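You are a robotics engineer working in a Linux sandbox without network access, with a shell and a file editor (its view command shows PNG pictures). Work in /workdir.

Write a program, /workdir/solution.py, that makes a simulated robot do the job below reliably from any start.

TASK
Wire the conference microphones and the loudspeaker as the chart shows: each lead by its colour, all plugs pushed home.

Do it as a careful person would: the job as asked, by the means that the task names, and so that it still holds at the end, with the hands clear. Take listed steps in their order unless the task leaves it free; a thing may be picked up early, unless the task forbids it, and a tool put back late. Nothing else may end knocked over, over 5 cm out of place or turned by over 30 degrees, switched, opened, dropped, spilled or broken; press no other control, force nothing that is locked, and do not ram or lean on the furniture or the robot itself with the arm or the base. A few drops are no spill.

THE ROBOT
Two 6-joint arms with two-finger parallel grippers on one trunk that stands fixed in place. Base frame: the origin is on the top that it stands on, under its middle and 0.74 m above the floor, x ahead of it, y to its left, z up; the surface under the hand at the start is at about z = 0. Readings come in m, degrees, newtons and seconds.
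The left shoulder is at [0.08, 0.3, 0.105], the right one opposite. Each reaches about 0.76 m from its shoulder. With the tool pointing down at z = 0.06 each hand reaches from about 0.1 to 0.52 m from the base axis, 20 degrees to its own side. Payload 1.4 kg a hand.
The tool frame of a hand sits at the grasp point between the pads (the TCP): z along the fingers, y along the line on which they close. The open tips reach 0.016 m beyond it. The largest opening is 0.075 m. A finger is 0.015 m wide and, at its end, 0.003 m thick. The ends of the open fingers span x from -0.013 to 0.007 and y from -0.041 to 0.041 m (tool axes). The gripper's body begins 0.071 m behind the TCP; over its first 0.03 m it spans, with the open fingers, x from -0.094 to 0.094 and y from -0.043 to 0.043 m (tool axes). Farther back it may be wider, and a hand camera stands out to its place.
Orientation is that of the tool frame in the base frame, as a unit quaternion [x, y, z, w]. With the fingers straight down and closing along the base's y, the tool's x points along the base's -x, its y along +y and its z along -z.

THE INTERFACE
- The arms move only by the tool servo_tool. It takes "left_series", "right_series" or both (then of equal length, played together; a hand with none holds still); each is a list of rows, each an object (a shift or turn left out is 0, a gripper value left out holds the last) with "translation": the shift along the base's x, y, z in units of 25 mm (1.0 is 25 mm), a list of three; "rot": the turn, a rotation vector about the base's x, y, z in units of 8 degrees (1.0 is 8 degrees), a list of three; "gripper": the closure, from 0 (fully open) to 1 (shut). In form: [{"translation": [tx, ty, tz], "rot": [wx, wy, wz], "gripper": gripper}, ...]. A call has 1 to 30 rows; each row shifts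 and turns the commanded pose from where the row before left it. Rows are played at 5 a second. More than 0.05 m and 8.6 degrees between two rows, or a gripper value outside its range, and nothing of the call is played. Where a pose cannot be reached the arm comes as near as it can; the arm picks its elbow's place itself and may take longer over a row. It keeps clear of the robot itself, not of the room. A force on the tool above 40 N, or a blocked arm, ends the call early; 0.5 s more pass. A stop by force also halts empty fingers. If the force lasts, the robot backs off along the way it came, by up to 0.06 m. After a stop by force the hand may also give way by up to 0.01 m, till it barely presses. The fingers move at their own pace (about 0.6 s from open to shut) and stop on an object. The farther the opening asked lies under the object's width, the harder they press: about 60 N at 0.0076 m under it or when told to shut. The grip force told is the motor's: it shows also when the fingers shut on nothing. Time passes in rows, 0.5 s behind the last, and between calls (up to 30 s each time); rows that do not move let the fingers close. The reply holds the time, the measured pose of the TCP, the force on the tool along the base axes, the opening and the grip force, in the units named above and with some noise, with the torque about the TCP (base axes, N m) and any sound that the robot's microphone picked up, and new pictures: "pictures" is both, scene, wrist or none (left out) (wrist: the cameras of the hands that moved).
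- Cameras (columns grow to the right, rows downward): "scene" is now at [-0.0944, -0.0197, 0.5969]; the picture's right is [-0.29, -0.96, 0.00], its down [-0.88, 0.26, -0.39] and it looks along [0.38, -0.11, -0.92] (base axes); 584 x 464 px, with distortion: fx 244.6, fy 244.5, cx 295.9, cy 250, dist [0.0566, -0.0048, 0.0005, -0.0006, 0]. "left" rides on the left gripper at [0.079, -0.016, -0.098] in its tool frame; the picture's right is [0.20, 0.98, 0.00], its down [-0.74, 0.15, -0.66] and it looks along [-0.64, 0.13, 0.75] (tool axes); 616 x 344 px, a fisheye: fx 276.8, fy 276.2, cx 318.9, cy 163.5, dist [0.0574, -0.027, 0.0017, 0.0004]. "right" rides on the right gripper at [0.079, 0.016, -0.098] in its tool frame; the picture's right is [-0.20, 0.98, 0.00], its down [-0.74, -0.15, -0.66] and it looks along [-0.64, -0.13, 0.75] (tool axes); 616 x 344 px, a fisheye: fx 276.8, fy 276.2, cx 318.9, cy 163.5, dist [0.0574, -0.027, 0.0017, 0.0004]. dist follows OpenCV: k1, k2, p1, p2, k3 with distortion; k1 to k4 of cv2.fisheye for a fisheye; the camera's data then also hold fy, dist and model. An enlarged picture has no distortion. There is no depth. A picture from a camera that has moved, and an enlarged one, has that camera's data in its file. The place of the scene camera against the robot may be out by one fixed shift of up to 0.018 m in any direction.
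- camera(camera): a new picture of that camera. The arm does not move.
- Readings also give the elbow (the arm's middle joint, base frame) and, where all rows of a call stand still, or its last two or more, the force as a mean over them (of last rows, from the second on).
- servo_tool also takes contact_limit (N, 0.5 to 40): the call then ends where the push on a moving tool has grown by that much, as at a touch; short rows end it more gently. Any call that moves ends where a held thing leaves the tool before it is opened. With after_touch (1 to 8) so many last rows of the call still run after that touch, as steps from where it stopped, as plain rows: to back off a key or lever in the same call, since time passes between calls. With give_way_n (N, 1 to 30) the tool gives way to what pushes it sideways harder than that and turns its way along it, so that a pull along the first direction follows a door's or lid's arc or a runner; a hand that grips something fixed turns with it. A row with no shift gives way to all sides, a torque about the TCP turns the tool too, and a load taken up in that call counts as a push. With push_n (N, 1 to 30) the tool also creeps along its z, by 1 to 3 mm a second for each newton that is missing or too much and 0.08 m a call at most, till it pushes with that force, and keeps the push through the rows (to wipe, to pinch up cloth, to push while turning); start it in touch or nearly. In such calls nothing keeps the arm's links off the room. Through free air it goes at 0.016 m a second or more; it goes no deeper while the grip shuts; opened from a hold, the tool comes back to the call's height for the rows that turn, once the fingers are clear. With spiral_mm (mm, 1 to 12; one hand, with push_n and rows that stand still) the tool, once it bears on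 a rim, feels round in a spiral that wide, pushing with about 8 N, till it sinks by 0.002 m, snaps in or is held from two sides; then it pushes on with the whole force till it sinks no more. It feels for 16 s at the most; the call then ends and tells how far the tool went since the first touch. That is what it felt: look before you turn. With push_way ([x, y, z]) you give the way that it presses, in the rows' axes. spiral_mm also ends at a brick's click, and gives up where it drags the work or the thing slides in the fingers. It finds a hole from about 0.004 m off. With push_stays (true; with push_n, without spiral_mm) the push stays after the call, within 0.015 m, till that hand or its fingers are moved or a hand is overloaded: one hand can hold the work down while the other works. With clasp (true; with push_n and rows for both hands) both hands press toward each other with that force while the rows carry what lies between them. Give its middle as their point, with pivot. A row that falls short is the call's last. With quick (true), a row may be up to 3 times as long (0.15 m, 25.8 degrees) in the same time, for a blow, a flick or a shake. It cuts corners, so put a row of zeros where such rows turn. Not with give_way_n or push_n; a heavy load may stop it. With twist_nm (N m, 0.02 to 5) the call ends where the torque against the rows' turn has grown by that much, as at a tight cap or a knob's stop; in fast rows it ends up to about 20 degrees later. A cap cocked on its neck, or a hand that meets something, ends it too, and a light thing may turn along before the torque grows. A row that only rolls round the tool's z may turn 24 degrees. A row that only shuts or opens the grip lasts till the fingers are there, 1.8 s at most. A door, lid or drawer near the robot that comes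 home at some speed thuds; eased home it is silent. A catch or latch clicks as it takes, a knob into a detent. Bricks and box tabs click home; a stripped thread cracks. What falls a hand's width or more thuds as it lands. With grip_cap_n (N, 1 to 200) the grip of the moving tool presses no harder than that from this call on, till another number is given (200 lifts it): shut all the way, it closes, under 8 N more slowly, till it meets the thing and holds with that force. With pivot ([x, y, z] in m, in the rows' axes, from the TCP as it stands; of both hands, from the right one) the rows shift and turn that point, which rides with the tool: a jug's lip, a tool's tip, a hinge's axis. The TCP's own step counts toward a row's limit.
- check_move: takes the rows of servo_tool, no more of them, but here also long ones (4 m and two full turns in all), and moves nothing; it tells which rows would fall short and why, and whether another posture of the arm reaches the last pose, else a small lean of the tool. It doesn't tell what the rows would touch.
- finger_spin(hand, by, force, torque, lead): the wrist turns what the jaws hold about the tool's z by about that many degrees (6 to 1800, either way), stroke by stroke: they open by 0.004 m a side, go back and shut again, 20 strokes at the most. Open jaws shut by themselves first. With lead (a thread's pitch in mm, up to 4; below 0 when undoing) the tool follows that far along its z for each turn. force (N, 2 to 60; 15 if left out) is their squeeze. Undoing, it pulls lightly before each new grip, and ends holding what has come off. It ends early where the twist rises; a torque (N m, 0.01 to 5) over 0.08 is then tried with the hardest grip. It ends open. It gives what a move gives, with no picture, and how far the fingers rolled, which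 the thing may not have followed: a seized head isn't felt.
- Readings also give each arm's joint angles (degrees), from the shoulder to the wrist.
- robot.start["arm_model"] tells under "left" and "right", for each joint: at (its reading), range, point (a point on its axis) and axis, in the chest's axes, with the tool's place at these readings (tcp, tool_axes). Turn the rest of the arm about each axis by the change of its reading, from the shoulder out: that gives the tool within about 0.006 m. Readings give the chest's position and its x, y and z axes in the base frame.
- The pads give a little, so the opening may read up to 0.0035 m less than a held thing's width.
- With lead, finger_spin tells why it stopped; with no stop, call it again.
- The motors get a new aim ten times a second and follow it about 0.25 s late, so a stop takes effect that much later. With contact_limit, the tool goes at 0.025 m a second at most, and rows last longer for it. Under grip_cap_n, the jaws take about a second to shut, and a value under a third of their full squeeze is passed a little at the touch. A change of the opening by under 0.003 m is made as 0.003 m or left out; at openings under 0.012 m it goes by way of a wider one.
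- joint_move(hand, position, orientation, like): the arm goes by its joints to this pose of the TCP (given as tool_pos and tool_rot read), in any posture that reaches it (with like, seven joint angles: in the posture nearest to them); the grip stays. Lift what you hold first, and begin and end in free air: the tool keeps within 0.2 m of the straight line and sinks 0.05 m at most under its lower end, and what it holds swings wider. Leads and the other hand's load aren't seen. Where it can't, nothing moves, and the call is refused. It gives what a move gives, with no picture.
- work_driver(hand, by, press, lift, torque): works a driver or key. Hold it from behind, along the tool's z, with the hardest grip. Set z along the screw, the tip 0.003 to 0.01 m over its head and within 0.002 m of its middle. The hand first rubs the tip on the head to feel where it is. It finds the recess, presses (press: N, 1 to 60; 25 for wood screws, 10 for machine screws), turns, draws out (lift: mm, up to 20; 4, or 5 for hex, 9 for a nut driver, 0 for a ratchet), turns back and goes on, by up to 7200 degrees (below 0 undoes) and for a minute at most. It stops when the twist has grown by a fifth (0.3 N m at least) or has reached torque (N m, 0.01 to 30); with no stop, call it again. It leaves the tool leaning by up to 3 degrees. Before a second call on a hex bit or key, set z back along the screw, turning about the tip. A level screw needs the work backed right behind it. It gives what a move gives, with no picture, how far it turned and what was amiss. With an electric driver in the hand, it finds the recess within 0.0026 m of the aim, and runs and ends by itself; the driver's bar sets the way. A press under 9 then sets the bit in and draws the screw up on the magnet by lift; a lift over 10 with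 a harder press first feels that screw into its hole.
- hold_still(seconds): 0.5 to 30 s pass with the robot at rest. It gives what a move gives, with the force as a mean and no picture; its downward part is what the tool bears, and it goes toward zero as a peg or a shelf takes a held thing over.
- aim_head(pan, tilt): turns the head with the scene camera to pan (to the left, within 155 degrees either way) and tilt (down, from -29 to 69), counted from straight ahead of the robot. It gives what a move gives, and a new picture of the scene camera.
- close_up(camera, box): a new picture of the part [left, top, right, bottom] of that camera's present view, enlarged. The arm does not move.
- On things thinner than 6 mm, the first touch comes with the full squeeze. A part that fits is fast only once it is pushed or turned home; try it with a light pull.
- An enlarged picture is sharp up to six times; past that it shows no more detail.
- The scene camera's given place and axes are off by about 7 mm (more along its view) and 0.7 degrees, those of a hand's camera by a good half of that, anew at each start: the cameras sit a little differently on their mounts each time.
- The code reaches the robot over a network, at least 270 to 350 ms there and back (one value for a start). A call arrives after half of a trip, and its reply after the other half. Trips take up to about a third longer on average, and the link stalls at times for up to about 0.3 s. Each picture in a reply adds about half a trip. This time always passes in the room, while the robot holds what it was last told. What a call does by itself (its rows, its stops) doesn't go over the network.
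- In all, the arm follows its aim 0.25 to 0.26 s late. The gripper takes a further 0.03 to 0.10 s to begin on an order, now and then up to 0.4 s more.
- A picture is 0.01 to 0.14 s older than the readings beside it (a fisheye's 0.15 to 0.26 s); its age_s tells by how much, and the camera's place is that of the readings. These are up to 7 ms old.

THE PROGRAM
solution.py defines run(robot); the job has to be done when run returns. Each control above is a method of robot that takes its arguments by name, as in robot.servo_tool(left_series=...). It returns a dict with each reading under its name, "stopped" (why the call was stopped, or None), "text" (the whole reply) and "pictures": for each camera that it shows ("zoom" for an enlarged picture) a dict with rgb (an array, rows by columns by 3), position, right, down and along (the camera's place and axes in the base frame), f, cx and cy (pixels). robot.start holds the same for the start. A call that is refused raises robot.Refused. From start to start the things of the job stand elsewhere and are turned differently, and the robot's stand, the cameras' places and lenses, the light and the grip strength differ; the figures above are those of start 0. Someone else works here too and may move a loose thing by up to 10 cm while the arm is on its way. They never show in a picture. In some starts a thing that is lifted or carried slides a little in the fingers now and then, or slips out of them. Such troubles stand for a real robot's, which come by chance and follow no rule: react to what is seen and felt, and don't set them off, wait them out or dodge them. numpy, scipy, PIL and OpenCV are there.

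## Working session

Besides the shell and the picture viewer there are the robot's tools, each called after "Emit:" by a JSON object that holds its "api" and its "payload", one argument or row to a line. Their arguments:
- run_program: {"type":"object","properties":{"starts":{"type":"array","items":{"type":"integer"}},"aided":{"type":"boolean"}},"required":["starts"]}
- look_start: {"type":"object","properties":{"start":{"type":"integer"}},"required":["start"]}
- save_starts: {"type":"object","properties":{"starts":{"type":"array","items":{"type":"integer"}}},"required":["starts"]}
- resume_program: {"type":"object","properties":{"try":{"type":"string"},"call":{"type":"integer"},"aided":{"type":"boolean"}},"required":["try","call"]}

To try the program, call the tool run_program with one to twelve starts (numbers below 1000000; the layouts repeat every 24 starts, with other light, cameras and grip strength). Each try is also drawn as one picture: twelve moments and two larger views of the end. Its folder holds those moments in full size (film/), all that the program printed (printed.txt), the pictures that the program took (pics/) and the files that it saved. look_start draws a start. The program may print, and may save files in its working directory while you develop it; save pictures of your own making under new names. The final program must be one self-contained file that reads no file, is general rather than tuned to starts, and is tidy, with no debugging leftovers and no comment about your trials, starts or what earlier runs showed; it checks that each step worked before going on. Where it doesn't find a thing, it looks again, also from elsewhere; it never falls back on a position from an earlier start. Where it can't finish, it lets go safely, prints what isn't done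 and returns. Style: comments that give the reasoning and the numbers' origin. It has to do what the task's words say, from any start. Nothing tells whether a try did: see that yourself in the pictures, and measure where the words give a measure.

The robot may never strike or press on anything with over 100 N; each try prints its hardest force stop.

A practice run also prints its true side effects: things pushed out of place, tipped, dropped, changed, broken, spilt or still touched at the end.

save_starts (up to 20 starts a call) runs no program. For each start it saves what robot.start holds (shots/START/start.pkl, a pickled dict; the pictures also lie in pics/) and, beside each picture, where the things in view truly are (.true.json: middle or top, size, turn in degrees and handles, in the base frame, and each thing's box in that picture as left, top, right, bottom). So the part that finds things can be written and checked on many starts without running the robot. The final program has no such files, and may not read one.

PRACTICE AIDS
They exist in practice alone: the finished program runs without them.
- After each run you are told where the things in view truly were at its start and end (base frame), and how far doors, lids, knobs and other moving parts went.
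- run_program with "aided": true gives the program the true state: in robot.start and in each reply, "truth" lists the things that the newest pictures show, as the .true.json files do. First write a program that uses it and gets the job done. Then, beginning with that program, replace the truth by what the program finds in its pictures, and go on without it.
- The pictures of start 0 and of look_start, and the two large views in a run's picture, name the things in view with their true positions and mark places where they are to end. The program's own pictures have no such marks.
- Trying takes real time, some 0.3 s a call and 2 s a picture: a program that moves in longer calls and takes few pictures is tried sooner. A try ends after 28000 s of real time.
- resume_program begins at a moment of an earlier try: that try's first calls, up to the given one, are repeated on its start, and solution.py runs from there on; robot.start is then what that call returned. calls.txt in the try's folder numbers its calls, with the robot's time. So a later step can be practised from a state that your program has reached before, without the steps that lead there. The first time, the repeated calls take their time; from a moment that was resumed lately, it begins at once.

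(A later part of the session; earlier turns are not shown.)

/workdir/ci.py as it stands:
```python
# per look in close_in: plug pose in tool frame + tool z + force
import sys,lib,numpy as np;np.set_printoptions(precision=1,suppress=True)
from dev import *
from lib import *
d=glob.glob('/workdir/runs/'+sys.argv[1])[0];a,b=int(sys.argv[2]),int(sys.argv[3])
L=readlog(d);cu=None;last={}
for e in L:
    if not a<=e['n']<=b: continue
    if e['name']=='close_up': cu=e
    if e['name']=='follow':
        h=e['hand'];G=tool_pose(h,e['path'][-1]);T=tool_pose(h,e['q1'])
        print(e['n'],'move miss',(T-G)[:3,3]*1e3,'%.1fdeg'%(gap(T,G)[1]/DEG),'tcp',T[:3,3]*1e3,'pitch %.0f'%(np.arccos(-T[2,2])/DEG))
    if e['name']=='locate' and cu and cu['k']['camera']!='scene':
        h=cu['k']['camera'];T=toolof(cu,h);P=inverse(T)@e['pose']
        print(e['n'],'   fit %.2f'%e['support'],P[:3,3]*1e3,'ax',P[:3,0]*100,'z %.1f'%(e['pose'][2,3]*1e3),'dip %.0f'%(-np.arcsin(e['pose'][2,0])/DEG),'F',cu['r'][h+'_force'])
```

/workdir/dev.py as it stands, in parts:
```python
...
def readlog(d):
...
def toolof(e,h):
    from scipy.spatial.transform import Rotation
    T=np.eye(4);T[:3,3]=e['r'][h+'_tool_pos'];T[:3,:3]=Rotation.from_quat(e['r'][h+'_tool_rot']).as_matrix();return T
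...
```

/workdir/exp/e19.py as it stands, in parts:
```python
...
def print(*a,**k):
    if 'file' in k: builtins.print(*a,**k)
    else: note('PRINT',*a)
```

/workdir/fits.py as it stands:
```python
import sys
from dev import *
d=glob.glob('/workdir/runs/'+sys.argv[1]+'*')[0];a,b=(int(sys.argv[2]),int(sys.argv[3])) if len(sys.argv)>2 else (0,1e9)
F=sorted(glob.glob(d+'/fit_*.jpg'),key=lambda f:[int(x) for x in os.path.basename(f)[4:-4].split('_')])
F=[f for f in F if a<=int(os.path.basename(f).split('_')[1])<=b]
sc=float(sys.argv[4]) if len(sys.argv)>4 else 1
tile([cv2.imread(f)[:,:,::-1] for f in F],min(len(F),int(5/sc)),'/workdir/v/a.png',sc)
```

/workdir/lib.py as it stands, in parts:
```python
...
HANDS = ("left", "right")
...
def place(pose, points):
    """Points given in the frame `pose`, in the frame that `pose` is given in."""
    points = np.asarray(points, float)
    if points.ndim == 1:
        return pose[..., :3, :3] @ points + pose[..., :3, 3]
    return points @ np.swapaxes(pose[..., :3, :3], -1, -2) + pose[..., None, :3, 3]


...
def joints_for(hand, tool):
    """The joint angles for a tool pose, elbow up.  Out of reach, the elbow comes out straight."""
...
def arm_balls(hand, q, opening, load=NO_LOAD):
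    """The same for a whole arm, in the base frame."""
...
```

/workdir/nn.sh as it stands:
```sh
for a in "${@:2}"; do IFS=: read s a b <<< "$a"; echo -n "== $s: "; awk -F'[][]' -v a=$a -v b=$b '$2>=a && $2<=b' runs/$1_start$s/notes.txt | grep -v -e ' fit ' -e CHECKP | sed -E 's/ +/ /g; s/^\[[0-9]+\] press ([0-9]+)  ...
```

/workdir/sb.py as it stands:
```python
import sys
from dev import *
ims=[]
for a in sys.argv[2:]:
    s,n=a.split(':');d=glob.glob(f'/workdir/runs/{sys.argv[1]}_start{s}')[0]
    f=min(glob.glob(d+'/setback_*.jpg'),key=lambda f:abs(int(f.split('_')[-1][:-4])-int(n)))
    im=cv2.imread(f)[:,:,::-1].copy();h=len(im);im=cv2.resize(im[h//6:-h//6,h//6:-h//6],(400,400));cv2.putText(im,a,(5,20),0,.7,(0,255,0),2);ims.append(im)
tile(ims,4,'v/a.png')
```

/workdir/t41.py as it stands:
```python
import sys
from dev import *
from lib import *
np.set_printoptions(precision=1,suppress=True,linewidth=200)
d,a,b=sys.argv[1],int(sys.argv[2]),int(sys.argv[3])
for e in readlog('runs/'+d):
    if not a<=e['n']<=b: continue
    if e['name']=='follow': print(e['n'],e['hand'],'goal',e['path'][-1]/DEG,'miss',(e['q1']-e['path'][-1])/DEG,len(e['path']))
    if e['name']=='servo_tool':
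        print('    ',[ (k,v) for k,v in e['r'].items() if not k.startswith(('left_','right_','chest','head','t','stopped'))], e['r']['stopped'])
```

Emit:
{"api": "run_program", "payload": {
  "starts": [120,121,122,123,125,127,128,129,131,135,140,143]
}}

```text
start 120: the program ran to its end; ended at 1409 s after 634 calls; force stops 1, the hardest at 57 N; side effects: none; picture: runs/037_start120/film.png
truly, at the start (base frame, m): white lead middle [0.245, 0.212, 0.003]; white plug middle [0.341, 0.229, 0.008], turned -102.0 degrees; white plug middle [0.327, 0.158, 0.008], turned -102.0 degrees; red lead middle [0.225, 0.022, 0.003]; red plug middle [0.322, 0.015, 0.008], turned -116.0 degrees; red plug middle [0.29, -0.05, 0.008], turned -116.0 degrees; blue lead middle [0.231, -0.159, 0.003]; blue plug middle [0.317, -0.114, 0.008], turned -85.0 degrees; blue plug middle [0.324, -0.186, 0.008], turned -85.0 degrees; yellow lead middle [0.261, -0.361, 0.003]; yellow plug middle [0.335, -0.299, 0.008], turned -72.0 degrees; yellow plug middle [0.357, -0.368, 0.008], turned -72.0 degrees; loudspeaker middle [0.501, 0.245, 0.076], turned -90.0 degrees; guest microphone middle [0.462, -0.241, 0.115], turned -88.0 degrees; clerk microphone middle [0.482, -0.395, 0.115], turned -80.0 degrees; control unit middle [0.455, 0.08, 0.021], turned -93.0 degrees
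truly, at the end (base frame, m): white lead middle [0.458, 0.194, 0.089]; white plug middle [0.423, 0.134, 0.047], turned 139.0 degrees; white plug middle [0.472, 0.245, 0.047], turned -155.0 degrees; red lead middle [0.446, -0.056, 0.1]; red plug middle [0.422, 0.022, 0.055], turned 178.0 degrees; red plug middle [0.436, -0.072, 0.055], turned 4.0 degrees; blue lead middle [0.446, -0.179, 0.138]; blue plug middle [0.432, -0.208, 0.055], turned -178.0 degrees; blue plug middle [0.439, -0.141, 0.059], turned -176.0 degrees; yellow lead middle [0.261, -0.361, 0.003]; yellow plug middle [0.335, -0.299, 0.008], turned -72.0 degrees; yellow plug middle [0.357, -0.368, 0.008], turned -72.0 degrees; guest microphone middle [0.462, -0.241, 0.115], turned -88.0 degrees; loudspeaker middle [0.501, 0.245, 0.076], turned -90.0 degrees; clerk microphone middle [0.482, -0.395, 0.115], turned -80.0 degrees; chair microphone middle [0.467, -0.104, 0.115], turned -86.0 degrees

start 121: the program ran to its end; ended at 1109 s after 584 calls; force stops 0; side effects: none; picture: runs/037_start121/film.png
truly, at the start (base frame, m): white lead middle [0.189, 0.273, 0.003]; white plug middle [0.281, 0.306, 0.008], turned -92.0 degrees; white plug middle [0.278, 0.234, 0.008], turned -92.0 degrees; red lead middle [0.219, 0.085, 0.006]; red plug middle [0.307, 0.132, 0.008], turned -84.0 degrees; red plug middle [0.309, 0.061, 0.008], turned -82.0 degrees; blue lead middle [0.237, -0.045, 0.005]; blue plug middle [0.332, -0.021, 0.008], turned -95.0 degrees; blue plug middle [0.322, -0.091, 0.008], turned -97.0 degrees; yellow lead middle [0.256, -0.285, 0.003]; yellow plug middle [0.308, -0.204, 0.008], turned -55.0 degrees; yellow plug middle [0.349, -0.263, 0.008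], turned -55.0 degrees; loudspeaker middle [0.472, 0.301, 0.076], turned -88.0 degrees; clerk microphone middle [0.459, -0.357, 0.115], turned -89.0 degrees; control unit middle [0.463, 0.13, 0.021], turned -90.0 degrees; guest microphone middle [0.463, -0.2, 0.115], turned -90.0 degrees
truly, at the end (base frame, m): white lead middle [0.445, 0.222, 0.087]; white plug middle [0.434, 0.186, 0.047], turned 65.0 degrees; white plug middle [0.443, 0.3, 0.047], turned -137.0 degrees; red lead middle [0.454, 0.018, 0.074]; red plug middle [0.434, 0.074, 0.055], turned -180.0 degrees; red plug middle [0.434, -0.016, 0.055], turned 180.0 degrees; blue lead middle [0.315, 0.065, 0.005]; blue plug middle [0.244, 0.052, 0.008], turned -65.0 degrees; blue plug middle [0.235, 0.08, 0.01], turned -113.0 degrees; yellow lead middle [0.44, -0.262, 0.09]; yellow plug middle [0.429, -0.324, 0.055], turned -179.0 degrees; yellow plug middle [0.434, -0.234, 0.055], turned 1.0 degrees; loudspeaker middle [0.472, 0.301, 0.076], turned -88.0 degrees; clerk microphone middle [0.459, -0.357, 0.115], turned -89.0 degrees; guest microphone middle [0.463, -0.2, 0.115], turned -90.0 degrees; control unit middle [0.463, 0.13, 0.021], turned -90.0 degrees

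start 122: the program ran to its end; ended at 1131 s after 500 calls; force stops 0; side effects: none; picture: runs/037_start122/film.png
truly, at the start (base frame, m): white lead middle [0.197, 0.165, 0.004]; white plug middle [0.26, 0.239, 0.008], turned -62.0 degrees; white plug middle [0.295, 0.177, 0.007], turned -62.0 degrees; red lead middle [0.208, 0.093, 0.005]; red plug middle [0.303, 0.108, 0.008], turned -103.0 degrees; red plug middle [0.287, 0.038, 0.008], turned -103.0 degrees; blue lead middle [0.221, -0.103, 0.003]; blue plug middle [0.29, -0.036, 0.008], turned -68.0 degrees; blue plug middle [0.317, -0.103, 0.008], turned -68.0 degrees; yellow lead middle [0.247, -0.295, 0.003]; yellow plug middle [0.343, -0.308, 0.008], turned -120.0 degrees; yellow plug middle [0.307, -0.37, 0.008], turned -120.0 degrees; loudspeaker middle [0.459, 0.308, 0.076], turned -86.0 degrees; clerk microphone middle [0.485, -0.35, 0.115], turned -92.0 degrees; guest microphone middle [0.458, -0.197, 0.115], turned -84.0 degrees; control unit middle [0.46, 0.141, 0.021], turned -87.0 degrees
truly, at the end (base frame, m): white lead middle [0.449, 0.234, 0.096]; white plug middle [0.43, 0.306, 0.047], turned 73.0 degrees; white plug middle [0.429, 0.196, 0.047], turned 86.0 degrees; red lead middle [0.471, 0.037, 0.073]; red plug middle [0.433, 0.084, 0.055], turned -178.0 degrees; red plug middle [0.434, -0.016, 0.055], turned 0.0 degrees; blue lead middle [0.425, -0.146, 0.089]; blue plug middle [0.425, -0.167, 0.055], turned 5.0 degrees; blue plug middle [0.434, -0.084, 0.055], turned -180.0 degrees; yellow lead middle [0.461, -0.293, 0.111]; yellow plug middle [0.432, -0.234, 0.055], turned 5.0 degrees; yellow plug middle [0.457, -0.315, 0.055], turned 179.0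 degrees; loudspeaker middle [0.459, 0.308, 0.076], turned -86.0 degrees; guest microphone middle [0.457, -0.198, 0.115], turned -85.0 degrees; clerk microphone middle [0.485, -0.35, 0.115], turned -92.0 degrees; control unit middle [0.46, 0.141, 0.021], turned -87.0 degrees

start 123: the program ran to its end; ended at 1399 s after 599 calls; force stops 0; side effects: none; picture: runs/037_start123/film.png
truly, at the start (base frame, m): white lead middle [0.186, 0.178, 0.003]; white plug middle [0.275, 0.218, 0.008], turned -87.0 degrees; white plug middle [0.278, 0.146, 0.008], turned -87.0 degrees; red lead middle [0.236, 0.019, 0.003]; red plug middle [0.309, 0.082, 0.008], turned -71.0 degrees; red plug middle [0.332, 0.014, 0.008], turned -71.0 degrees; blue lead middle [0.218, -0.132, 0.003]; blue plug middle [0.308, -0.095, 0.008], turned -90.0 degrees; blue plug middle [0.308, -0.167, 0.008], turned -90.0 degrees; yellow lead middle [0.233, -0.309, 0.003]; yellow plug middle [0.327, -0.286, 0.008], turned -99.0 degrees; yellow plug middle [0.317, -0.358, 0.008], turned -98.0 degrees; loudspeaker middle [0.518, 0.249, 0.076], turned -79.0 degrees; guest microphone middle [0.463, -0.25, 0.115], turned -90.0 degrees; clerk microphone middle [0.46, -0.389, 0.115], turned -88.0 degrees; control unit middle [0.463, 0.08, 0.021], turned -90.0 degrees
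truly, at the end (base frame, m): white lead middle [0.487, 0.2, 0.088]; white plug middle [0.489, 0.243, 0.047], turned 50.0 degrees; white plug middle [0.434, 0.136, 0.047], turned 68.0 degrees; red lead middle [0.457, -0.011, 0.136]; red plug middle [0.432, -0.065, 0.055], turned -1.0 degrees; red plug middle [0.434, 0.024, 0.055], turned 0.0 degrees; blue lead middle [0.23, -0.131, 0.006]; blue plug middle [0.287, -0.145, 0.009], turned -128.0 degrees; blue plug middle [0.273, -0.117, 0.008], turned -107.0 degrees; yellow lead middle [0.442, -0.326, 0.131]; yellow plug middle [0.429, -0.356, 0.055], turned -178.0 degrees; yellow plug middle [0.434, -0.284, 0.055], turned -179.0 degrees; guest microphone middle [0.463, -0.25, 0.115], turned -90.0 degrees; loudspeaker middle [0.518, 0.249, 0.076], turned -79.0 degrees; clerk microphone middle [0.46, -0.389, 0.115], turned -88.0 degrees; chair microphone middle [0.461, -0.099, 0.115], turned -90.0 degrees

start 125: the program ran to its end; ended at 1198 s after 543 calls; force stops 1, the hardest at 40 N; side effects: none; picture: runs/037_start125/film.png
truly, at the start (base frame, m): white lead middle [0.224, 0.293, 0.003]; white plug middle [0.32, 0.313, 0.008], turned -100.0 degrees; white plug middle [0.308, 0.242, 0.008], turned -99.0 degrees; red lead middle [0.249, 0.106, 0.003]; red plug middle [0.344, 0.125, 0.008], turned -100.0 degrees; red plug middle [0.331, 0.054, 0.008], turned -100.0 degrees; blue lead middle [0.204, -0.133, 0.005]; blue plug middle [0.278, -0.071, 0.008], turned -73.0 degrees; blue plug middle [0.3, -0.141, 0.008], turned -73.0 degrees; yellow lead middle [0.247, -0.227, 0.003]; yellow plug middle [0.344, -0.23, 0.008], turned -114.0 degrees; yellow plug middle [0.314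, -0.296, 0.008], turned -114.0 degrees; loudspeaker middle [0.484, 0.304, 0.076], turned -94.0 degrees; clerk microphone middle [0.456, -0.344, 0.115], turned -91.0 degrees; control unit middle [0.463, 0.13, 0.021], turned -90.0 degrees; guest microphone middle [0.463, -0.2, 0.115], turned -90.0 degrees
truly, at the end (base frame, m): white lead middle [0.447, 0.234, 0.077]; white plug middle [0.434, 0.186, 0.047], turned 80.0 degrees; white plug middle [0.455, 0.307, 0.047], turned 48.0 degrees; red lead middle [0.439, 0.012, 0.089]; red plug middle [0.431, -0.021, 0.055], turned -3.0 degrees; red plug middle [0.434, 0.074, 0.055], turned 0.0 degrees; blue lead middle [0.445, -0.116, 0.098]; blue plug middle [0.434, -0.166, 0.055], turned 0.0 degrees; blue plug middle [0.429, -0.089, 0.055], turned -2.0 degrees; yellow lead middle [0.446, -0.247, 0.081]; yellow plug middle [0.434, -0.234, 0.055], turned 0.0 degrees; yellow plug middle [0.428, -0.31, 0.055], turned 179.0 degrees; loudspeaker middle [0.484, 0.304, 0.076], turned -94.0 degrees; clerk microphone middle [0.456, -0.344, 0.115], turned -91.0 degrees; guest microphone middle [0.463, -0.2, 0.115], turned -90.0 degrees; control unit middle [0.463, 0.13, 0.021], turned -90.0 degrees

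start 127: the program ran to its end; ended at 1296 s after 562 calls; force stops 1, the hardest at 40 N; side effects: none; picture: runs/037_start127/film.png
truly, at the start (base frame, m): white lead middle [0.164, 0.186, 0.004]; white plug middle [0.248, 0.244, 0.008], turned -75.0 degrees; white plug middle [0.26, 0.161, 0.007], turned -83.0 degrees; red lead middle [0.224, 0.069, 0.005]; red plug middle [0.306, 0.125, 0.008], turned -76.0 degrees; red plug middle [0.317, 0.054, 0.008], turned -77.0 degrees; blue lead middle [0.22, -0.061, 0.004]; blue plug middle [0.317, -0.053, 0.008], turned -105.0 degrees; blue plug middle [0.296, -0.121, 0.008], turned -107.0 degrees; yellow lead middle [0.244, -0.2, 0.003]; yellow plug middle [0.34, -0.21, 0.008], turned -118.0 degrees; yellow plug middle [0.307, -0.273, 0.008], turned -118.0 degrees; loudspeaker middle [0.457, 0.293, 0.076], turned -88.0 degrees; clerk microphone middle [0.487, -0.349, 0.115], turned -98.0 degrees; guest microphone middle [0.456, -0.197, 0.115], turned -87.0 degrees; control unit middle [0.463, 0.13, 0.021], turned -90.0 degrees
truly, at the end (base frame, m): white lead middle [0.444, 0.222, 0.069]; white plug middle [0.428, 0.292, 0.047], turned -139.0 degrees; white plug middle [0.434, 0.186, 0.047], turned 67.0 degrees; red lead middle [0.442, 0.008, 0.095]; red plug middle [0.431, -0.019, 0.055], turned 176.0 degrees; red plug middle [0.434, 0.074, 0.055], turned 0.0 degrees; blue lead middle [0.445, -0.137, 0.123]; blue plug middle [0.425, -0.164, 0.055], turned -178.0 degrees; blue plug middle [0.427, -0.087, 0.055], turned 177.0 degrees; yellow lead middle [0.455, -0.257, 0.087]; yellow plug middle [0.462, -0.311, 0.055], turned 172.0 degrees; yellow plug middle [0.429, -0.232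, 0.056], turned 4.0 degrees; loudspeaker middle [0.457, 0.293, 0.076], turned -88.0 degrees; guest microphone middle [0.456, -0.197, 0.115], turned -87.0 degrees; clerk microphone middle [0.487, -0.349, 0.115], turned -98.0 degrees; control unit middle [0.463, 0.13, 0.021], turned -90.0 degrees

start 128: the program ran to its end; ended at 1421 s after 598 calls; force stops 0; side effects: none; picture: runs/037_start128/film.png
truly, at the start (base frame, m): white lead middle [0.199, 0.259, 0.003]; white plug middle [0.295, 0.289, 0.008], turned -93.0 degrees; white plug middle [0.286, 0.22, 0.008], turned -93.0 degrees; red lead middle [0.206, 0.115, 0.003]; red plug middle [0.301, 0.138, 0.008], turned -98.0 degrees; red plug middle [0.288, 0.067, 0.008], turned -98.0 degrees; blue lead middle [0.21, -0.177, 0.003]; blue plug middle [0.266, -0.098, 0.008], turned -57.0 degrees; blue plug middle [0.305, -0.158, 0.008], turned -59.0 degrees; yellow lead middle [0.166, -0.253, 0.004]; yellow plug middle [0.262, -0.247, 0.008], turned -109.0 degrees; yellow plug middle [0.24, -0.316, 0.008], turned -107.0 degrees; loudspeaker middle [0.476, 0.295, 0.076], turned -83.0 degrees; clerk microphone middle [0.46, -0.35, 0.115], turned -101.0 degrees; control unit middle [0.463, 0.13, 0.021], turned -90.0 degrees; guest microphone middle [0.463, -0.2, 0.115], turned -90.0 degrees
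truly, at the end (base frame, m): white lead middle [0.445, 0.222, 0.068]; white plug middle [0.447, 0.292, 0.047], turned 71.0 degrees; white plug middle [0.434, 0.186, 0.047], turned 68.0 degrees; red lead middle [0.443, 0.011, 0.099]; red plug middle [0.422, -0.017, 0.055], turned 178.0 degrees; red plug middle [0.434, 0.074, 0.055], turned -179.0 degrees; blue lead middle [0.436, -0.146, 0.104]; blue plug middle [0.434, -0.166, 0.055], turned -180.0 degrees; blue plug middle [0.421, -0.085, 0.055], turned -1.0 degrees; yellow lead middle [0.446, -0.264, 0.081]; yellow plug middle [0.434, -0.234, 0.055], turned 0.0 degrees; yellow plug middle [0.439, -0.312, 0.055], turned 168.0 degrees; loudspeaker middle [0.476, 0.295, 0.076], turned -83.0 degrees; clerk microphone middle [0.46, -0.35, 0.115], turned -101.0 degrees; guest microphone middle [0.463, -0.2, 0.115], turned -90.0 degrees; control unit middle [0.463, 0.13, 0.021], turned -90.0 degrees

start 129: the program ran to its end; ended at 1080 s after 482 calls; force stops 1, the hardest at 40 N; side effects: none; picture: runs/037_start129/film.png
truly, at the start (base frame, m): white lead middle [0.252, 0.3, 0.003]; white plug middle [0.337, 0.349, 0.008], turned -82.0 degrees; white plug middle [0.348, 0.278, 0.008], turned -82.0 degrees; red lead middle [0.221, 0.089, 0.003]; red plug middle [0.292, 0.154, 0.008], turned -69.0 degrees; red plug middle [0.318, 0.087, 0.008], turned -69.0 degrees; blue lead middle [0.204, -0.128, 0.003]; blue plug middle [0.293, -0.091, 0.008], turned -89.0 degrees; blue plug middle [0.294, -0.163, 0.008], turned -89.0 degrees; yellow lead middle [0.172, -0.301, 0.003]; yellow plug middle [0.264, -0.27, 0.008], turned -93.0 degrees; yellow plug middle [0.26, -0.342,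 0.008], turned -93.0 degrees; loudspeaker middle [0.478, 0.304, 0.076], turned -84.0 degrees; clerk microphone middle [0.478, -0.359, 0.115], turned -97.0 degrees; guest microphone middle [0.463, -0.2, 0.115], turned -90.0 degrees; control unit middle [0.463, 0.13, 0.021], turned -90.0 degrees
truly, at the end (base frame, m): white lead middle [0.457, 0.215, 0.089]; white plug middle [0.449, 0.301, 0.047], turned 52.0 degrees; white plug middle [0.434, 0.186, 0.047], turned 66.0 degrees; red lead middle [0.424, 0.047, 0.088]; red plug middle [0.419, -0.014, 0.055], turned 3.0 degrees; red plug middle [0.434, 0.074, 0.055], turned -180.0 degrees; blue lead middle [0.45, -0.135, 0.123]; blue plug middle [0.434, -0.166, 0.055], turned 180.0 degrees; blue plug middle [0.423, -0.081, 0.055], turned -176.0 degrees; yellow lead middle [0.455, -0.252, 0.102]; yellow plug middle [0.434, -0.234, 0.055], turned 0.0 degrees; yellow plug middle [0.453, -0.322, 0.055], turned 173.0 degrees; loudspeaker middle [0.478, 0.304, 0.076], turned -84.0 degrees; clerk microphone middle [0.478, -0.359, 0.115], turned -97.0 degrees; guest microphone middle [0.463, -0.2, 0.115], turned -90.0 degrees; control unit middle [0.463, 0.13, 0.021], turned -90.0 degrees

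start 131: the program ran to its end; ended at 1527 s after 664 calls; force stops 1, the hardest at 40 N; side effects: none; picture: runs/037_start131/film.png
truly, at the start (base frame, m): white lead middle [0.212, 0.288, 0.003]; white plug middle [0.31, 0.291, 0.008], turned -110.0 degrees; white plug middle [0.286, 0.223, 0.008], turned -110.0 degrees; red lead middle [0.248, 0.089, 0.003]; red plug middle [0.325, 0.148, 0.008], turned -75.0 degrees; red plug middle [0.345, 0.078, 0.008], turned -75.0 degrees; blue lead middle [0.202, -0.152, 0.005]; blue plug middle [0.287, -0.108, 0.008], turned -85.0 degrees; blue plug middle [0.295, -0.179, 0.008], turned -85.0 degrees; yellow lead middle [0.209, -0.276, 0.003]; yellow plug middle [0.305, -0.288, 0.008], turned -117.0 degrees; yellow plug middle [0.273, -0.343, 0.008], turned -116.0 degrees; loudspeaker middle [0.471, 0.304, 0.076], turned -81.0 degrees; clerk microphone middle [0.479, -0.362, 0.115], turned -116.0 degrees; guest microphone middle [0.463, -0.2, 0.115], turned -90.0 degrees; control unit middle [0.456, 0.129, 0.021], turned -88.0 degrees
truly, at the end (base frame, m): white lead middle [0.449, 0.245, 0.118]; white plug middle [0.425, 0.184, 0.047], turned 68.0 degrees; white plug middle [0.442, 0.299, 0.047], turned 171.0 degrees; red lead middle [0.43, 0.052, 0.099]; red plug middle [0.422, -0.017, 0.056], turned -2.0 degrees; red plug middle [0.429, 0.072, 0.055], turned -177.0 degrees; blue lead middle [0.457, -0.107, 0.103]; blue plug middle [0.419, -0.085, 0.055], turned 178.0 degrees; blue plug middle [0.434, -0.166, 0.055], turned 1.0 degrees; yellow lead middle [0.47, -0.289, 0.13]; yellow plug middle [0.467, -0.319, 0.055], turned -26.0 degrees; yellow plug middle [0.434, -0.234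, 0.055], turned 0.0 degrees; loudspeaker middle [0.471, 0.304, 0.076], turned -81.0 degrees; guest microphone middle [0.463, -0.2, 0.115], turned -90.0 degrees; clerk microphone middle [0.479, -0.362, 0.115], turned -116.0 degrees; control unit middle [0.456, 0.129, 0.021], turned -88.0 degrees

start 135: the program ran to its end; ended at 1340 s after 590 calls; force stops 0; side effects: none; picture: runs/037_start135/film.png
truly, at the start (base frame, m): white lead middle [0.233, 0.225, 0.003]; white plug middle [0.295, 0.301, 0.008], turned -61.0 degrees; white plug middle [0.33, 0.238, 0.008], turned -61.0 degrees; red lead middle [0.246, 0.132, 0.005]; red plug middle [0.328, 0.184, 0.008], turned -80.0 degrees; red plug middle [0.341, 0.112, 0.008], turned -79.0 degrees; blue lead middle [0.197, -0.117, 0.003]; blue plug middle [0.263, -0.046, 0.008], turned -65.0 degrees; blue plug middle [0.294, -0.111, 0.008], turned -64.0 degrees; yellow lead middle [0.213, -0.348, 0.003]; yellow plug middle [0.264, -0.266, 0.008], turned -54.0 degrees; yellow plug middle [0.306, -0.324, 0.008], turned -54.0 degrees; loudspeaker middle [0.454, 0.297, 0.076], turned -89.0 degrees; clerk microphone middle [0.497, -0.346, 0.115], turned -94.0 degrees; guest microphone middle [0.463, -0.2, 0.115], turned -90.0 degrees; control unit middle [0.456, 0.139, 0.021], turned -88.0 degrees
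truly, at the end (base frame, m): white lead middle [0.426, 0.233, 0.067]; white plug middle [0.425, 0.297, 0.047], turned 67.0 degrees; white plug middle [0.425, 0.194, 0.047], turned 38.0 degrees; red lead middle [0.445, 0.017, 0.101]; red plug middle [0.426, -0.014, 0.055], turned 180.0 degrees; red plug middle [0.428, 0.082, 0.055], turned -178.0 degrees; blue lead middle [0.429, -0.144, 0.094]; blue plug middle [0.434, -0.166, 0.055], turned 0.0 degrees; blue plug middle [0.426, -0.082, 0.055], turned -179.0 degrees; yellow lead middle [0.385, -0.216, 0.063]; yellow plug middle [0.304, -0.232, 0.011], turned 94.0 degrees; yellow plug middle [0.433, -0.234, 0.055], turned 1.0 degrees; loudspeaker middle [0.454, 0.297, 0.076], turned -89.0 degrees; guest microphone middle [0.463, -0.2, 0.115], turned -90.0 degrees; clerk microphone middle [0.497, -0.346, 0.115], turned -94.0 degrees; control unit middle [0.456, 0.139, 0.021], turned -88.0 degrees

start 140: the program ran to its end; ended at 1452 s after 587 calls; force stops 0; side effects: none; picture: runs/037_start140/film.png
truly, at the start (base frame, m): white lead middle [0.465, 0.451, 0.003]; white plug middle [0.546, 0.396, 0.008], turned -145.0 degrees; white plug middle [0.487, 0.356, 0.008], turned -145.0 degrees; red lead middle [0.387, 0.332, 0.003]; red plug middle [0.477, 0.298, 0.008], turned -132.0 degrees; red plug middle [0.429, 0.245, 0.008], turned -132.0 degrees; blue lead middle [0.243, 0.266, 0.003]; blue plug middle [0.31, 0.196, 0.008], turned -158.0 degrees; blue plug middle [0.243, 0.169, 0.008], turned -158.0 degrees; yellow lead middle [0.192, 0.103, 0.003]; yellow plug middle [0.281, 0.06, 0.008], turned -139.0 degrees; yellow plug middle [0.227, 0.013, 0.008], turned -139.0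 degrees; control unit middle [0.561, 0.189, 0.021], turned -135.0 degrees; chair microphone middle [0.433, 0.062, 0.115], turned -135.0 degrees; clerk microphone middle [0.272, -0.184, 0.115], turned -134.0 degrees; loudspeaker middle [0.702, 0.276, 0.076], turned -137.0 degrees
truly, at the end (base frame, m): white lead middle [0.483, 0.323, 0.013]; white plug middle [0.376, 0.236, 0.008], turned 119.0 degrees; white plug middle [0.508, 0.389, 0.008], turned -130.0 degrees; red lead middle [0.466, 0.125, 0.087]; red plug middle [0.501, 0.169, 0.055], turned -45.0 degrees; red plug middle [0.437, 0.106, 0.055], turned 135.0 degrees; blue lead middle [0.392, 0.021, 0.104]; blue plug middle [0.388, 0.058, 0.055], turned 135.0 degrees; blue plug middle [0.331, 0.0, 0.056], turned -44.0 degrees; yellow lead middle [0.287, -0.107, 0.085]; yellow plug middle [0.283, -0.048, 0.055], turned -45.0 degrees; yellow plug middle [0.275, -0.139, 0.055], turned -45.0 degrees; clerk microphone middle [0.272, -0.184, 0.115], turned -134.0 degrees; guest microphone middle [0.327, -0.045, 0.115], turned -135.0 degrees; chair microphone middle [0.433, 0.062, 0.115], turned -135.0 degrees; control unit middle [0.561, 0.189, 0.021], turned -135.0 degrees

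start 143: the program ran to its end; ended at 1367 s after 477 calls; force stops 5, the hardest at 170 N; side effects: conf yellow lead is still touched; conf yellow a does not stay where it was left; picture: runs/037_start143/film.png
truly, at the start (base frame, m): white lead middle [0.479, 0.446, 0.003]; white plug middle [0.537, 0.366, 0.008], turned -165.0 degrees; white plug middle [0.467, 0.348, 0.008], turned -165.0 degrees; red lead middle [0.331, 0.301, 0.003]; red plug middle [0.422, 0.269, 0.008], turned -131.0 degrees; red plug middle [0.375, 0.215, 0.008], turned -131.0 degrees; blue lead middle [0.2, 0.129, 0.003]; blue plug middle [0.291, 0.096, 0.008], turned -131.0 degrees; blue plug middle [0.243, 0.042, 0.008], turned -131.0 degrees; yellow lead middle [0.086, 0.016, 0.003]; yellow plug middle [0.183, 0.014, 0.008], turned -113.0 degrees; yellow plug middle [0.154, -0.052, 0.008], turned -113.0 degrees; clerk microphone middle [0.232, -0.159, 0.115], turned -144.0 degrees; control unit middle [0.561, 0.189, 0.021], turned -135.0 degrees; guest microphone middle [0.325, -0.041, 0.115], turned -131.0 degrees; chair microphone middle [0.433, 0.062, 0.115], turned -135.0 degrees
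truly, at the end (base frame, m): white lead middle [0.479, 0.446, 0.003]; white plug middle [0.537, 0.366, 0.008], turned -165.0 degrees; white plug middle [0.467, 0.348, 0.008], turned -165.0 degrees; red lead middle [0.337, 0.306, 0.003]; red plug middle [0.425, 0.271, 0.008], turned -137.0 degrees; red plug middle [0.375, 0.214, 0.008], turned -135.0 degrees; blue lead middle [0.268, 0.167, 0.003]; blue plug middle [0.336, 0.11, 0.008], turned -162.0 degrees; blue plug middle [0.234, 0.047, 0.008], turned 174.0 degrees; yellow lead middle [0.248, 0.288, 0.242]; yellow plug middle [0.259, 0.3, 0.064], turned 29.0 degrees; yellow plug middle [0.255, 0.301, 0.328], turned -99.0 degrees; clerk microphone middle [0.232, -0.159, 0.115], turned -144.0 degrees; guest microphone middle [0.325, -0.041, 0.115], turned -131.0 degrees; chair microphone middle [0.434, 0.061, 0.115], turned -135.0 degrees; wiring chart middle [0.574, -0.051, 0.133], turned -135.0 degrees
```

```bash
cd /workdir; python summ.py 037 | cut -c1-330; grep -ah -e EXTRA -e REVIEW runs/037_start120/notes.txt | cut -c1-160
```

```text
== 120 L0 28:r ok
   139:b Pr>>OPlTInH>IH 
   262:w Pl>>OPrTInnnnL!480L  [478] white plug does not snap into CONTROL SPEAKER
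   494:w Pl>>OPrTInH>I!623H 
   END 6 t=1405
== 121 L1 28:r ok
   137:b   [145] no loose blue plug is in sight
   151:b   [159] no loose blue plug is in sight
   165:b   [173] no loose blue plug is in sight
   179:b   [187] no loose blue plug is in sight
   193:b   [201] no loose blue plug is in sight
   207:w Pl>L  [232] right camera does not show white plug
   245:w Pl>>OPrTInH>IH 
   374:y Pr>>OPlTIH>>>IH 
   513:b   [521] no loose blue plug is in sight
   527:b   [535] no loose blue plug is in sight
   541:b   [549] no loose blue plug is in sight
   555:b   [563] no loose blue plug is in sight
   569:b   [577] no loose blue plug is in sight
   END 6 t=1046
== 122 L2
   28:r Pl>>OOPrTIH>IH  [79] far red plug cannot be got at
   155:b ok 271:w ok 400:y ok END 8 t=1126
== 123 L3
   28:r Pr>>OPlTIH>>>IH 
   154:b Pr>>OOOOOPlL  [198] far blue plug cannot be got at [206] far blue plug cannot be got at [214] far blue plug cannot be got at [222] far blue plug cannot be got at [232] far left hand cannot get at blue plug [233] left hand cannot get at blue plug
   245:b Pl  [257] left camera does not show blue plug
   265:b Pl>OOOOOL  [294] far no loose blue plug is in sight [302] far no loose blue plug is in sight [310] far no loose blue plug is in sight [318] far no loose blue plug is in sight [326] far no loose blue plug is in sight [327] no loose blue plug is in sight
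   338:b   [348] no loose blue plug is in sight
   355:b   [365] no loose blue plug is in sight
   371:w Pl>>OPrTInH>IH 
   490:y ok END 6 t=1394
== 125 L5
   28:r Pl>>OPrTIH>>>IH 
   166:b Pr>>OPlTIH>>>I!312H 
   321:w ok 445:y ok END 8 t=1193
== 127 L7
   28:r Pl>>OPrOOOPr!109OPrTIH>IH  [75] far right hand cannot get at red plug [84] far red plug cannot be got at [92] far red plug cannot be got at [109] far stopped in row 4 (right hand): force on tool passe
   186:b ok
   293:w Pl>>OPrTInH>IH 
   427:y Pr>>OPlTIH>>>IH 
   END 8 t=1291
== 128 L8
   28:r Pl>>OOOOPrTIH>>>IH  [74] far red plug cannot be got at [82] far red plug cannot be got at [90] far red plug cannot be got at
   184:b Pr>>OPlTIH>>>IH 
   327:w Pl>L  [359] right camera does not show white plug
   372:w ok 485:y ok END 8 t=1416
== 129 L9
   28:r Pl>>OPrTI!104H>IH 
   145:b ok 248:w ok 362:y ok END 8 t=1076
== 131 L11 28:r ok 155:b ok 279:w ok
   392:y Pr>>OOOOOL  [436] far yellow plug cannot be got at [444] far yellow plug cannot be got at [452] far yellow plug cannot be got at [460] far yellow plug cannot be got at [468] far yellow plug cannot be got at [469] yellow plug cannot be got at
   480:y Pl>OOOPl!544OOPlTIH>>>IH  [516] far yellow plug cannot be got at [524] far yellow plug cannot be got at [544] far stopped in row 3 (left hand): force on tool passed [548] far there is no place to lay lead out
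   END 8 t=1522
== 135 L15
   28:r Pl>>OOPrTIH>>>IH  [73] far red plug cannot be got at
   177:b ok
   291:w Pl>>OPrTIH>I!391H 
   400:y Pr>>OPlTInH>>L  [575] left hand does not get to plug
   END 7 t=1335
== 140 L20
   31:y Pl>>OPrLL!96  [91] there is no free way for arm
   104:y Pl>>OPrOPrTIH>>>IH  [164] far right hand out of reach, approached as far as arm can
   268:b ok
   368:r Pl>>OPr!423OPrTIH>IH  [423] far stopped in row 5 (right hand): held thing left too
   507:w Pl>>OOOOOL  [551] far there is no place to lay lead out [560] far white plug cannot be got at [562] far there is no place to lay lead out [564] far there is no place to lay lead out [572] far white plug cannot be got at [573] white plug cannot be got at
   END 6 t=1448
== 143 L23
   31:y Pl>>OPrOOPrOPrOPrL  [82] far right camera does not show yellow plug [92] far yellow plug cannot be got at [102] far right camera does not show yellow plug [113] far right camera does not show yellow plug [124] far right hand cannot get at yellow plug [125] right hand cannot get at yellow plug
   138:y Pl>>!176L!178L  [176] stopped in row 1 (left hand): force on tool passed its
   189:y Pl  [203] left camera does not show yellow plug
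   211:y Pl  [221] left camera does not show yellow plug
   228:y Pl  [243] left camera does not show yellow plug
   250:b Pl  [253] left camera does not show blue plug
   260:b Pl  [269] left camera does not show blue plug
   277:b Pl  [286] plug has moved away from left hand
   294:b Pl!304  [304] stopped in row 13 (left hand): force on tool passed it
   312:b Pl  [334] plug has moved away from left hand
   342:r Pl  [345] left camera does not show red plug
   352:r Pl  [355] left camera does not show red plug
   362:r Pl  [365] left camera does not show red plug
   372:r Pl  [375] left camera does not show red plug
   382:r Pl  [387] left camera does not show red plug
   394:w Pl  [397] left camera does not show white plug
   404:w Pl!412!414  [412] stopped in row 8 (left hand): force on tool passed its
   420:w Pl  [429] left camera does not show white plug
   436:w Pl  [444] left camera does not show white plug
   451:w Pl  [468] left camera does not show white plug
   END 0 t=1363
[100] EXTRA None {'heard': 'snap'}
[130] EXTRA None {'heard': 'snap'}
[225] EXTRA None {'heard': 'snap'}
[252] EXTRA None {'heard': 'snap'}
[260] REVIEW CHAIR 8 mm 4 deg set()
[480] EXTRA stopped in row 18 (left hand): the force on the tool passed its limit at 57 N (the readings are from after the stop); the commanded pose is now the 
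[582] EXTRA None {'heard': 'snap'}
[623] EXTRA stopped in row 4 (left hand): the arm was blocked; the commanded pose is now the measured one {'stopped in row 4 (left hand)': 'the arm was blocked;
[624] EXTRA None {'heard': 'snap'}
```

```bash
cd /workdir && grep -ah EXTRA runs/037_start143/notes.txt | cut -c1-110; ./nn.sh 037 143:138:190; python t41.py 037_start143 163 183 | grep goal; python ci.py 037_start143 164 176; python fits.py 037_start143 150 203 .55
```

```text
[176] EXTRA stopped in row 1 (left hand): the force on the tool passed its limit at 155 N (the readings are fr
[178] EXTRA stopped in row 1 (left hand): the force on the tool passed its limit at 170 N (the readings are fr
[304] EXTRA stopped in row 13 (left hand): the force on the tool passed its limit at 40 N (the readings are fr
[337] EXTRA None {'the left forearm leant on something, up to 6 N': ''}
[412] EXTRA stopped in row 8 (left hand): the force on the tool passed its limit at 42 N (the readings are fro
[414] EXTRA stopped in row 7 (left hand): the force on the tool passed its limit at 40 N (the readings are fro
== 143: [138] CONNECT yellow t=389 [139] loose [180 16 7](177,-3,0) [408 218 7](62,6,0) [139] pick left body cost 10.0 lean 20 t=389 [151] take left body 16.1 [-2.1 1.1 14.6] lean 20 [152] pass_to right nose t=419 [163] take right nose 10.5 [-0. 1.6 34.8] lean -90 [163] let_go left t=446 [165] pass_to left body t=450 [175] take left body 15.7 [0.8 -0.2 9.1] lean 125 [175] let_go right t=475 [176]  force on the tool passed its limit at 155 N (the read [176] SETBACK stopped in row 1 (left hand): the force on the [177] PRINT Setback with the yellow lead: stopped in row 1 ( [177] lay_down left t=476 [177] let_go left t=476 [178]  force on the tool passed its limit at 170 N (the read [178] RETRY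 tidy_up stopped in row 1 (left hand): the force  [178] let_go left t=481 [180] lay_down right t=489 [182] let_go right t=497 [189] CONNECT yellow t=504 
165 left goal [-31.  -15.3 113.4  67.5 -46.4 -69.6] miss [-0.2  1.2 -0.8  0.6 -0.2 -0.1] 6
166 right goal [ 51.6 -17.4 157.4 -35.4  21.6 -72.8] miss [ 0.2 -0.3 -0.1  1.7 -0.5  0.6] 11
167 left goal [ -6.5  -9.  139.8  52.9 -66.6  73.4] miss [-0.4  0.6  0.2 -0.5  0.   0.2] 21
169 left goal [-13.4   1.7 147.2  25.  -70.2  86.6] miss [-0.1  0.1  0.4  0.8 -0.4 -0.1] 5
171 left goal [-13.2   1.  148.5  22.  -71.3  87.7] miss [-0.  -1.2  0.4 -0.3 -0.1  0.7] 1
173 left goal [-17.9   1.5 153.    3.1 -71.1 102.6] miss [-0.1 -0.1  0.  -0.3  0.1 -0. ] 2
179 left goal [ -5.4   5.9 141.4  46.1 -70.2  66. ] miss [ 0.1  0.   0.3 -1.   0.1  0.7] 5
180 left goal [  0.  -29.3  86.6  72.8  -0.    0. ] miss [-0.   0.1 -1.2  0.7 -0.5 -0.3] 11
181 right goal [ 70.3 -13.5 125.2  45.2  -1.4  -3.4] miss [ 0.  -0.   0.4 -0.  -0.1  0.1] 13
182 right goal [ 70.3 -12.  131.   37.9  -1.4  -3.4] miss [ 0.1  0.2 -0.   0.2  0.1 -0.3] 6
183 right goal [ 70.8 -19.1 123.5  52.9  -1.5  -4. ] miss [ 0.1 -0.   0.1 -0.1 -0.2 -0.2] 6
165 move miss [ 0.5 -2.2 -0.7] 1.0deg tcp [219.7  94.9 168.3] pitch 48
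166 move miss [-1.  -1.2 -4.2] 1.3deg tcp [196.   33.5 137.4] pitch 75
167 move miss [-0.4 -1.1 -2.7] 0.5deg tcp [223.3 109.7 147.8] pitch 67
168    fit 0.94 [-31.7   0.5  71.2] ax [68.3  0.7 73. ] z 91.0 dip -19 F [0.0, -0.4, -1.7]
169 move miss [-3.6  0.5 -0.7] 1.3deg tcp [223.3  84.6 100.4] pitch 71
170    fit 0.87 [ 2.2 -4.5 28.5] ax [63.8  0.4 77. ] z 93.6 dip -20 F [0.9, 2.4, -0.8]
171 move miss [-1.1  0.2  3.1] 0.5deg tcp [225.7  84.7 106.2] pitch 72
172    fit 0.86 [-3.6 -1.5 30. ] ax [64.2 -0.3 76.7] z 93.7 dip -21 F [-2.6, 0.0, 0.4]
173 move miss [ 0.2 -0.3  0.1] 0.4deg tcp [225.   66.3  96.8] pitch 72
174    fit 0.76 [ 1.2 -0.3  8.6] ax [57.5  0.9 81.8] z 95.4 dip -17 F [0.1, 0.2, -0.7]
```

View /workdir/v/a.png

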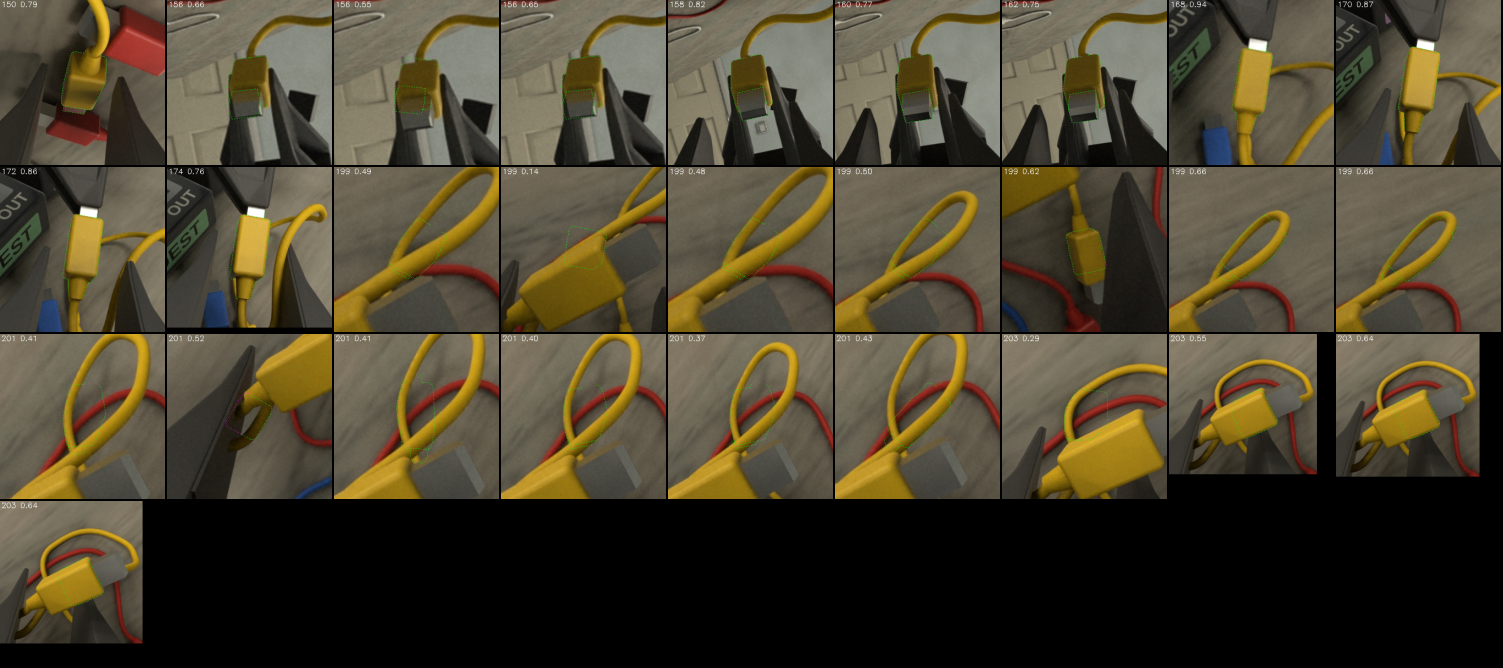

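```bash
cd /workdir && python - <<'E'
from dev import *
from lib import *
for e in readlog('runs/037_start143'):
    if 'r' in e and 173<=e['n']<=180:
        r=e['r'];print(e['n'],e['name'],list(e['k'])[:1],r['t'],*[(h[0],r[h+'_force'],r[h+'_wrist_torque'],r[h+'_opening'],r[h+'_finger_force'],r[h+'_tool_pos']) for h in HANDS])
        if e['n']==176: print(r['text'][:600])
        if e['n']==175:
            for h in HANDS:
                c,rr=arm_balls(h,joints_for(h,toolof(e,h)),.015);k=(c[:,2]-rr).argmin();print(h,c[k]*1e3,rr[k],place(toolof(e,h),[.079,0,-.098])*1e3)
E
python sb.py 037 143:177 143:126 143:204
```

```text
173 servo_tool ['left_series'] 468.6 ('l', [0.1, 0.2, -0.7], [0.0, -0.02, -0.01], 0.0339, 0.2, [0.225, 0.0663, 0.0968]) ('r', [1.0, -0.3, -0.1], [-0.05, 0.0, 0.04], 0.0105, 54.6, [0.1965, 0.0334, 0.1378])
174 close_up ['camera'] 468.6 ('l', [0.1, 0.2, -0.7], [0.0, -0.02, -0.01], 0.0339, 0.2, [0.225, 0.0663, 0.0968]) ('r', [1.0, -0.3, -0.1], [-0.05, 0.0, 0.04], 0.0105, 54.6, [0.1965, 0.0334, 0.1378])
175 servo_tool ['left_series'] 475.3 ('l', [-2.7, -2.6, -0.5], [-0.05, -0.03, 0.43], 0.0157, 54.9, [0.2252, 0.0661, 0.0972]) ('r', [0.7, 1.6, 0.2], [0.01, 0.12, 0.18], 0.0105, 55.2, [0.198, 0.0333, 0.1382])
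left [238.3 160.2  35.7] 0.02 [224.2 137.6 200.8]
right [  60. -300.  105.] 0.06 [ 95.5 -39.3 147.3]
176 servo_tool ['right_series'] 476.5 ('l', [0.1, -0.4, 0.1], [0.11, 0.03, -0.01], 0.0021, 55.1, [0.2289, 0.0658, 0.091]) ('r', [-1.9, 0.1, 0.9], [-0.05, 0.03, -0.06], 0.0347, 1.1, [0.1981, 0.0347, 0.1471])
t: 476.5
left_tool_pos: [0.2289, 0.0658, 0.091]
left_tool_rot: [-0.472, 0.668, -0.409, -0.405]
left_force: [0.1, -0.4, 0.1]
left_mean force: [-0.94, -1.09, 1.56]
left_wrist_torque: [0.11, 0.03, -0.01]
left_opening: 0.0021
left_finger_force: 55.1
left_joint angles: [18.0, 1.4, 0.0, 152.9, 3.3, 21.3, 103.9]
left_elbow: [0.0851, 0.292, 0.3689]
right_tool_pos: [0.1981, 0.0347, 0.1471]
right_tool_rot: [0.027, 0.78, 0.606, 0.154]
right_force: [-1.9, 0.1, 0.9]
right_mean force: [0.63, 0.27, -0.51]
right_wrist_torque: [-0.05, 0.03, -0.06]
right_opening: 0.0347
right_finger_force: 1.1
right_joint angle
177 close_up ['camera'] 476.5 ('l', [0.1, -0.4, 0.1], [0.11, 0.03, -0.01], 0.0021, 55.1, [0.2289, 0.0658, 0.091]) ('r', [-1.9, 0.1, 0.9], [-0.05, 0.03, -0.06], 0.0347, 1.1, [0.1981, 0.0347, 0.1471])
178 servo_tool ['left_series'] 480.9 ('l', [-0.9, -0.6, -0.3], [-0.05, 0.03, -0.02], 0.0273, 0.0, [0.2257, 0.0662, 0.0914]) ('r', [-0.1, 0.3, 0.8], [-0.06, 0.02, -0.02], 0.0343, 0.0, [0.1982, 0.0344, 0.1443])
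179 servo_tool ['left_series'] 483.4 ('l', [1.1, 1.2, -2.6], [-0.01, -0.01, 0.0], 0.0273, 0.0, [0.2348, 0.1128, 0.1061]) ('r', [0.3, -0.3, 1.0], [-0.06, 0.0, -0.02], 0.0343, 0.0, [0.1982, 0.0345, 0.1443])
180 servo_tool ['left_series'] 489.2 ('l', [0.0, 1.6, 1.7], [-0.02, -0.03, -0.07], 0.0273, 0.0, [0.2782, 0.2987, 0.3347]) ('r', [0.4, -0.1, 1.0], [-0.08, -0.02, 0.0], 0.0343, 0.1, [0.1982, 0.0345, 0.1443])
```

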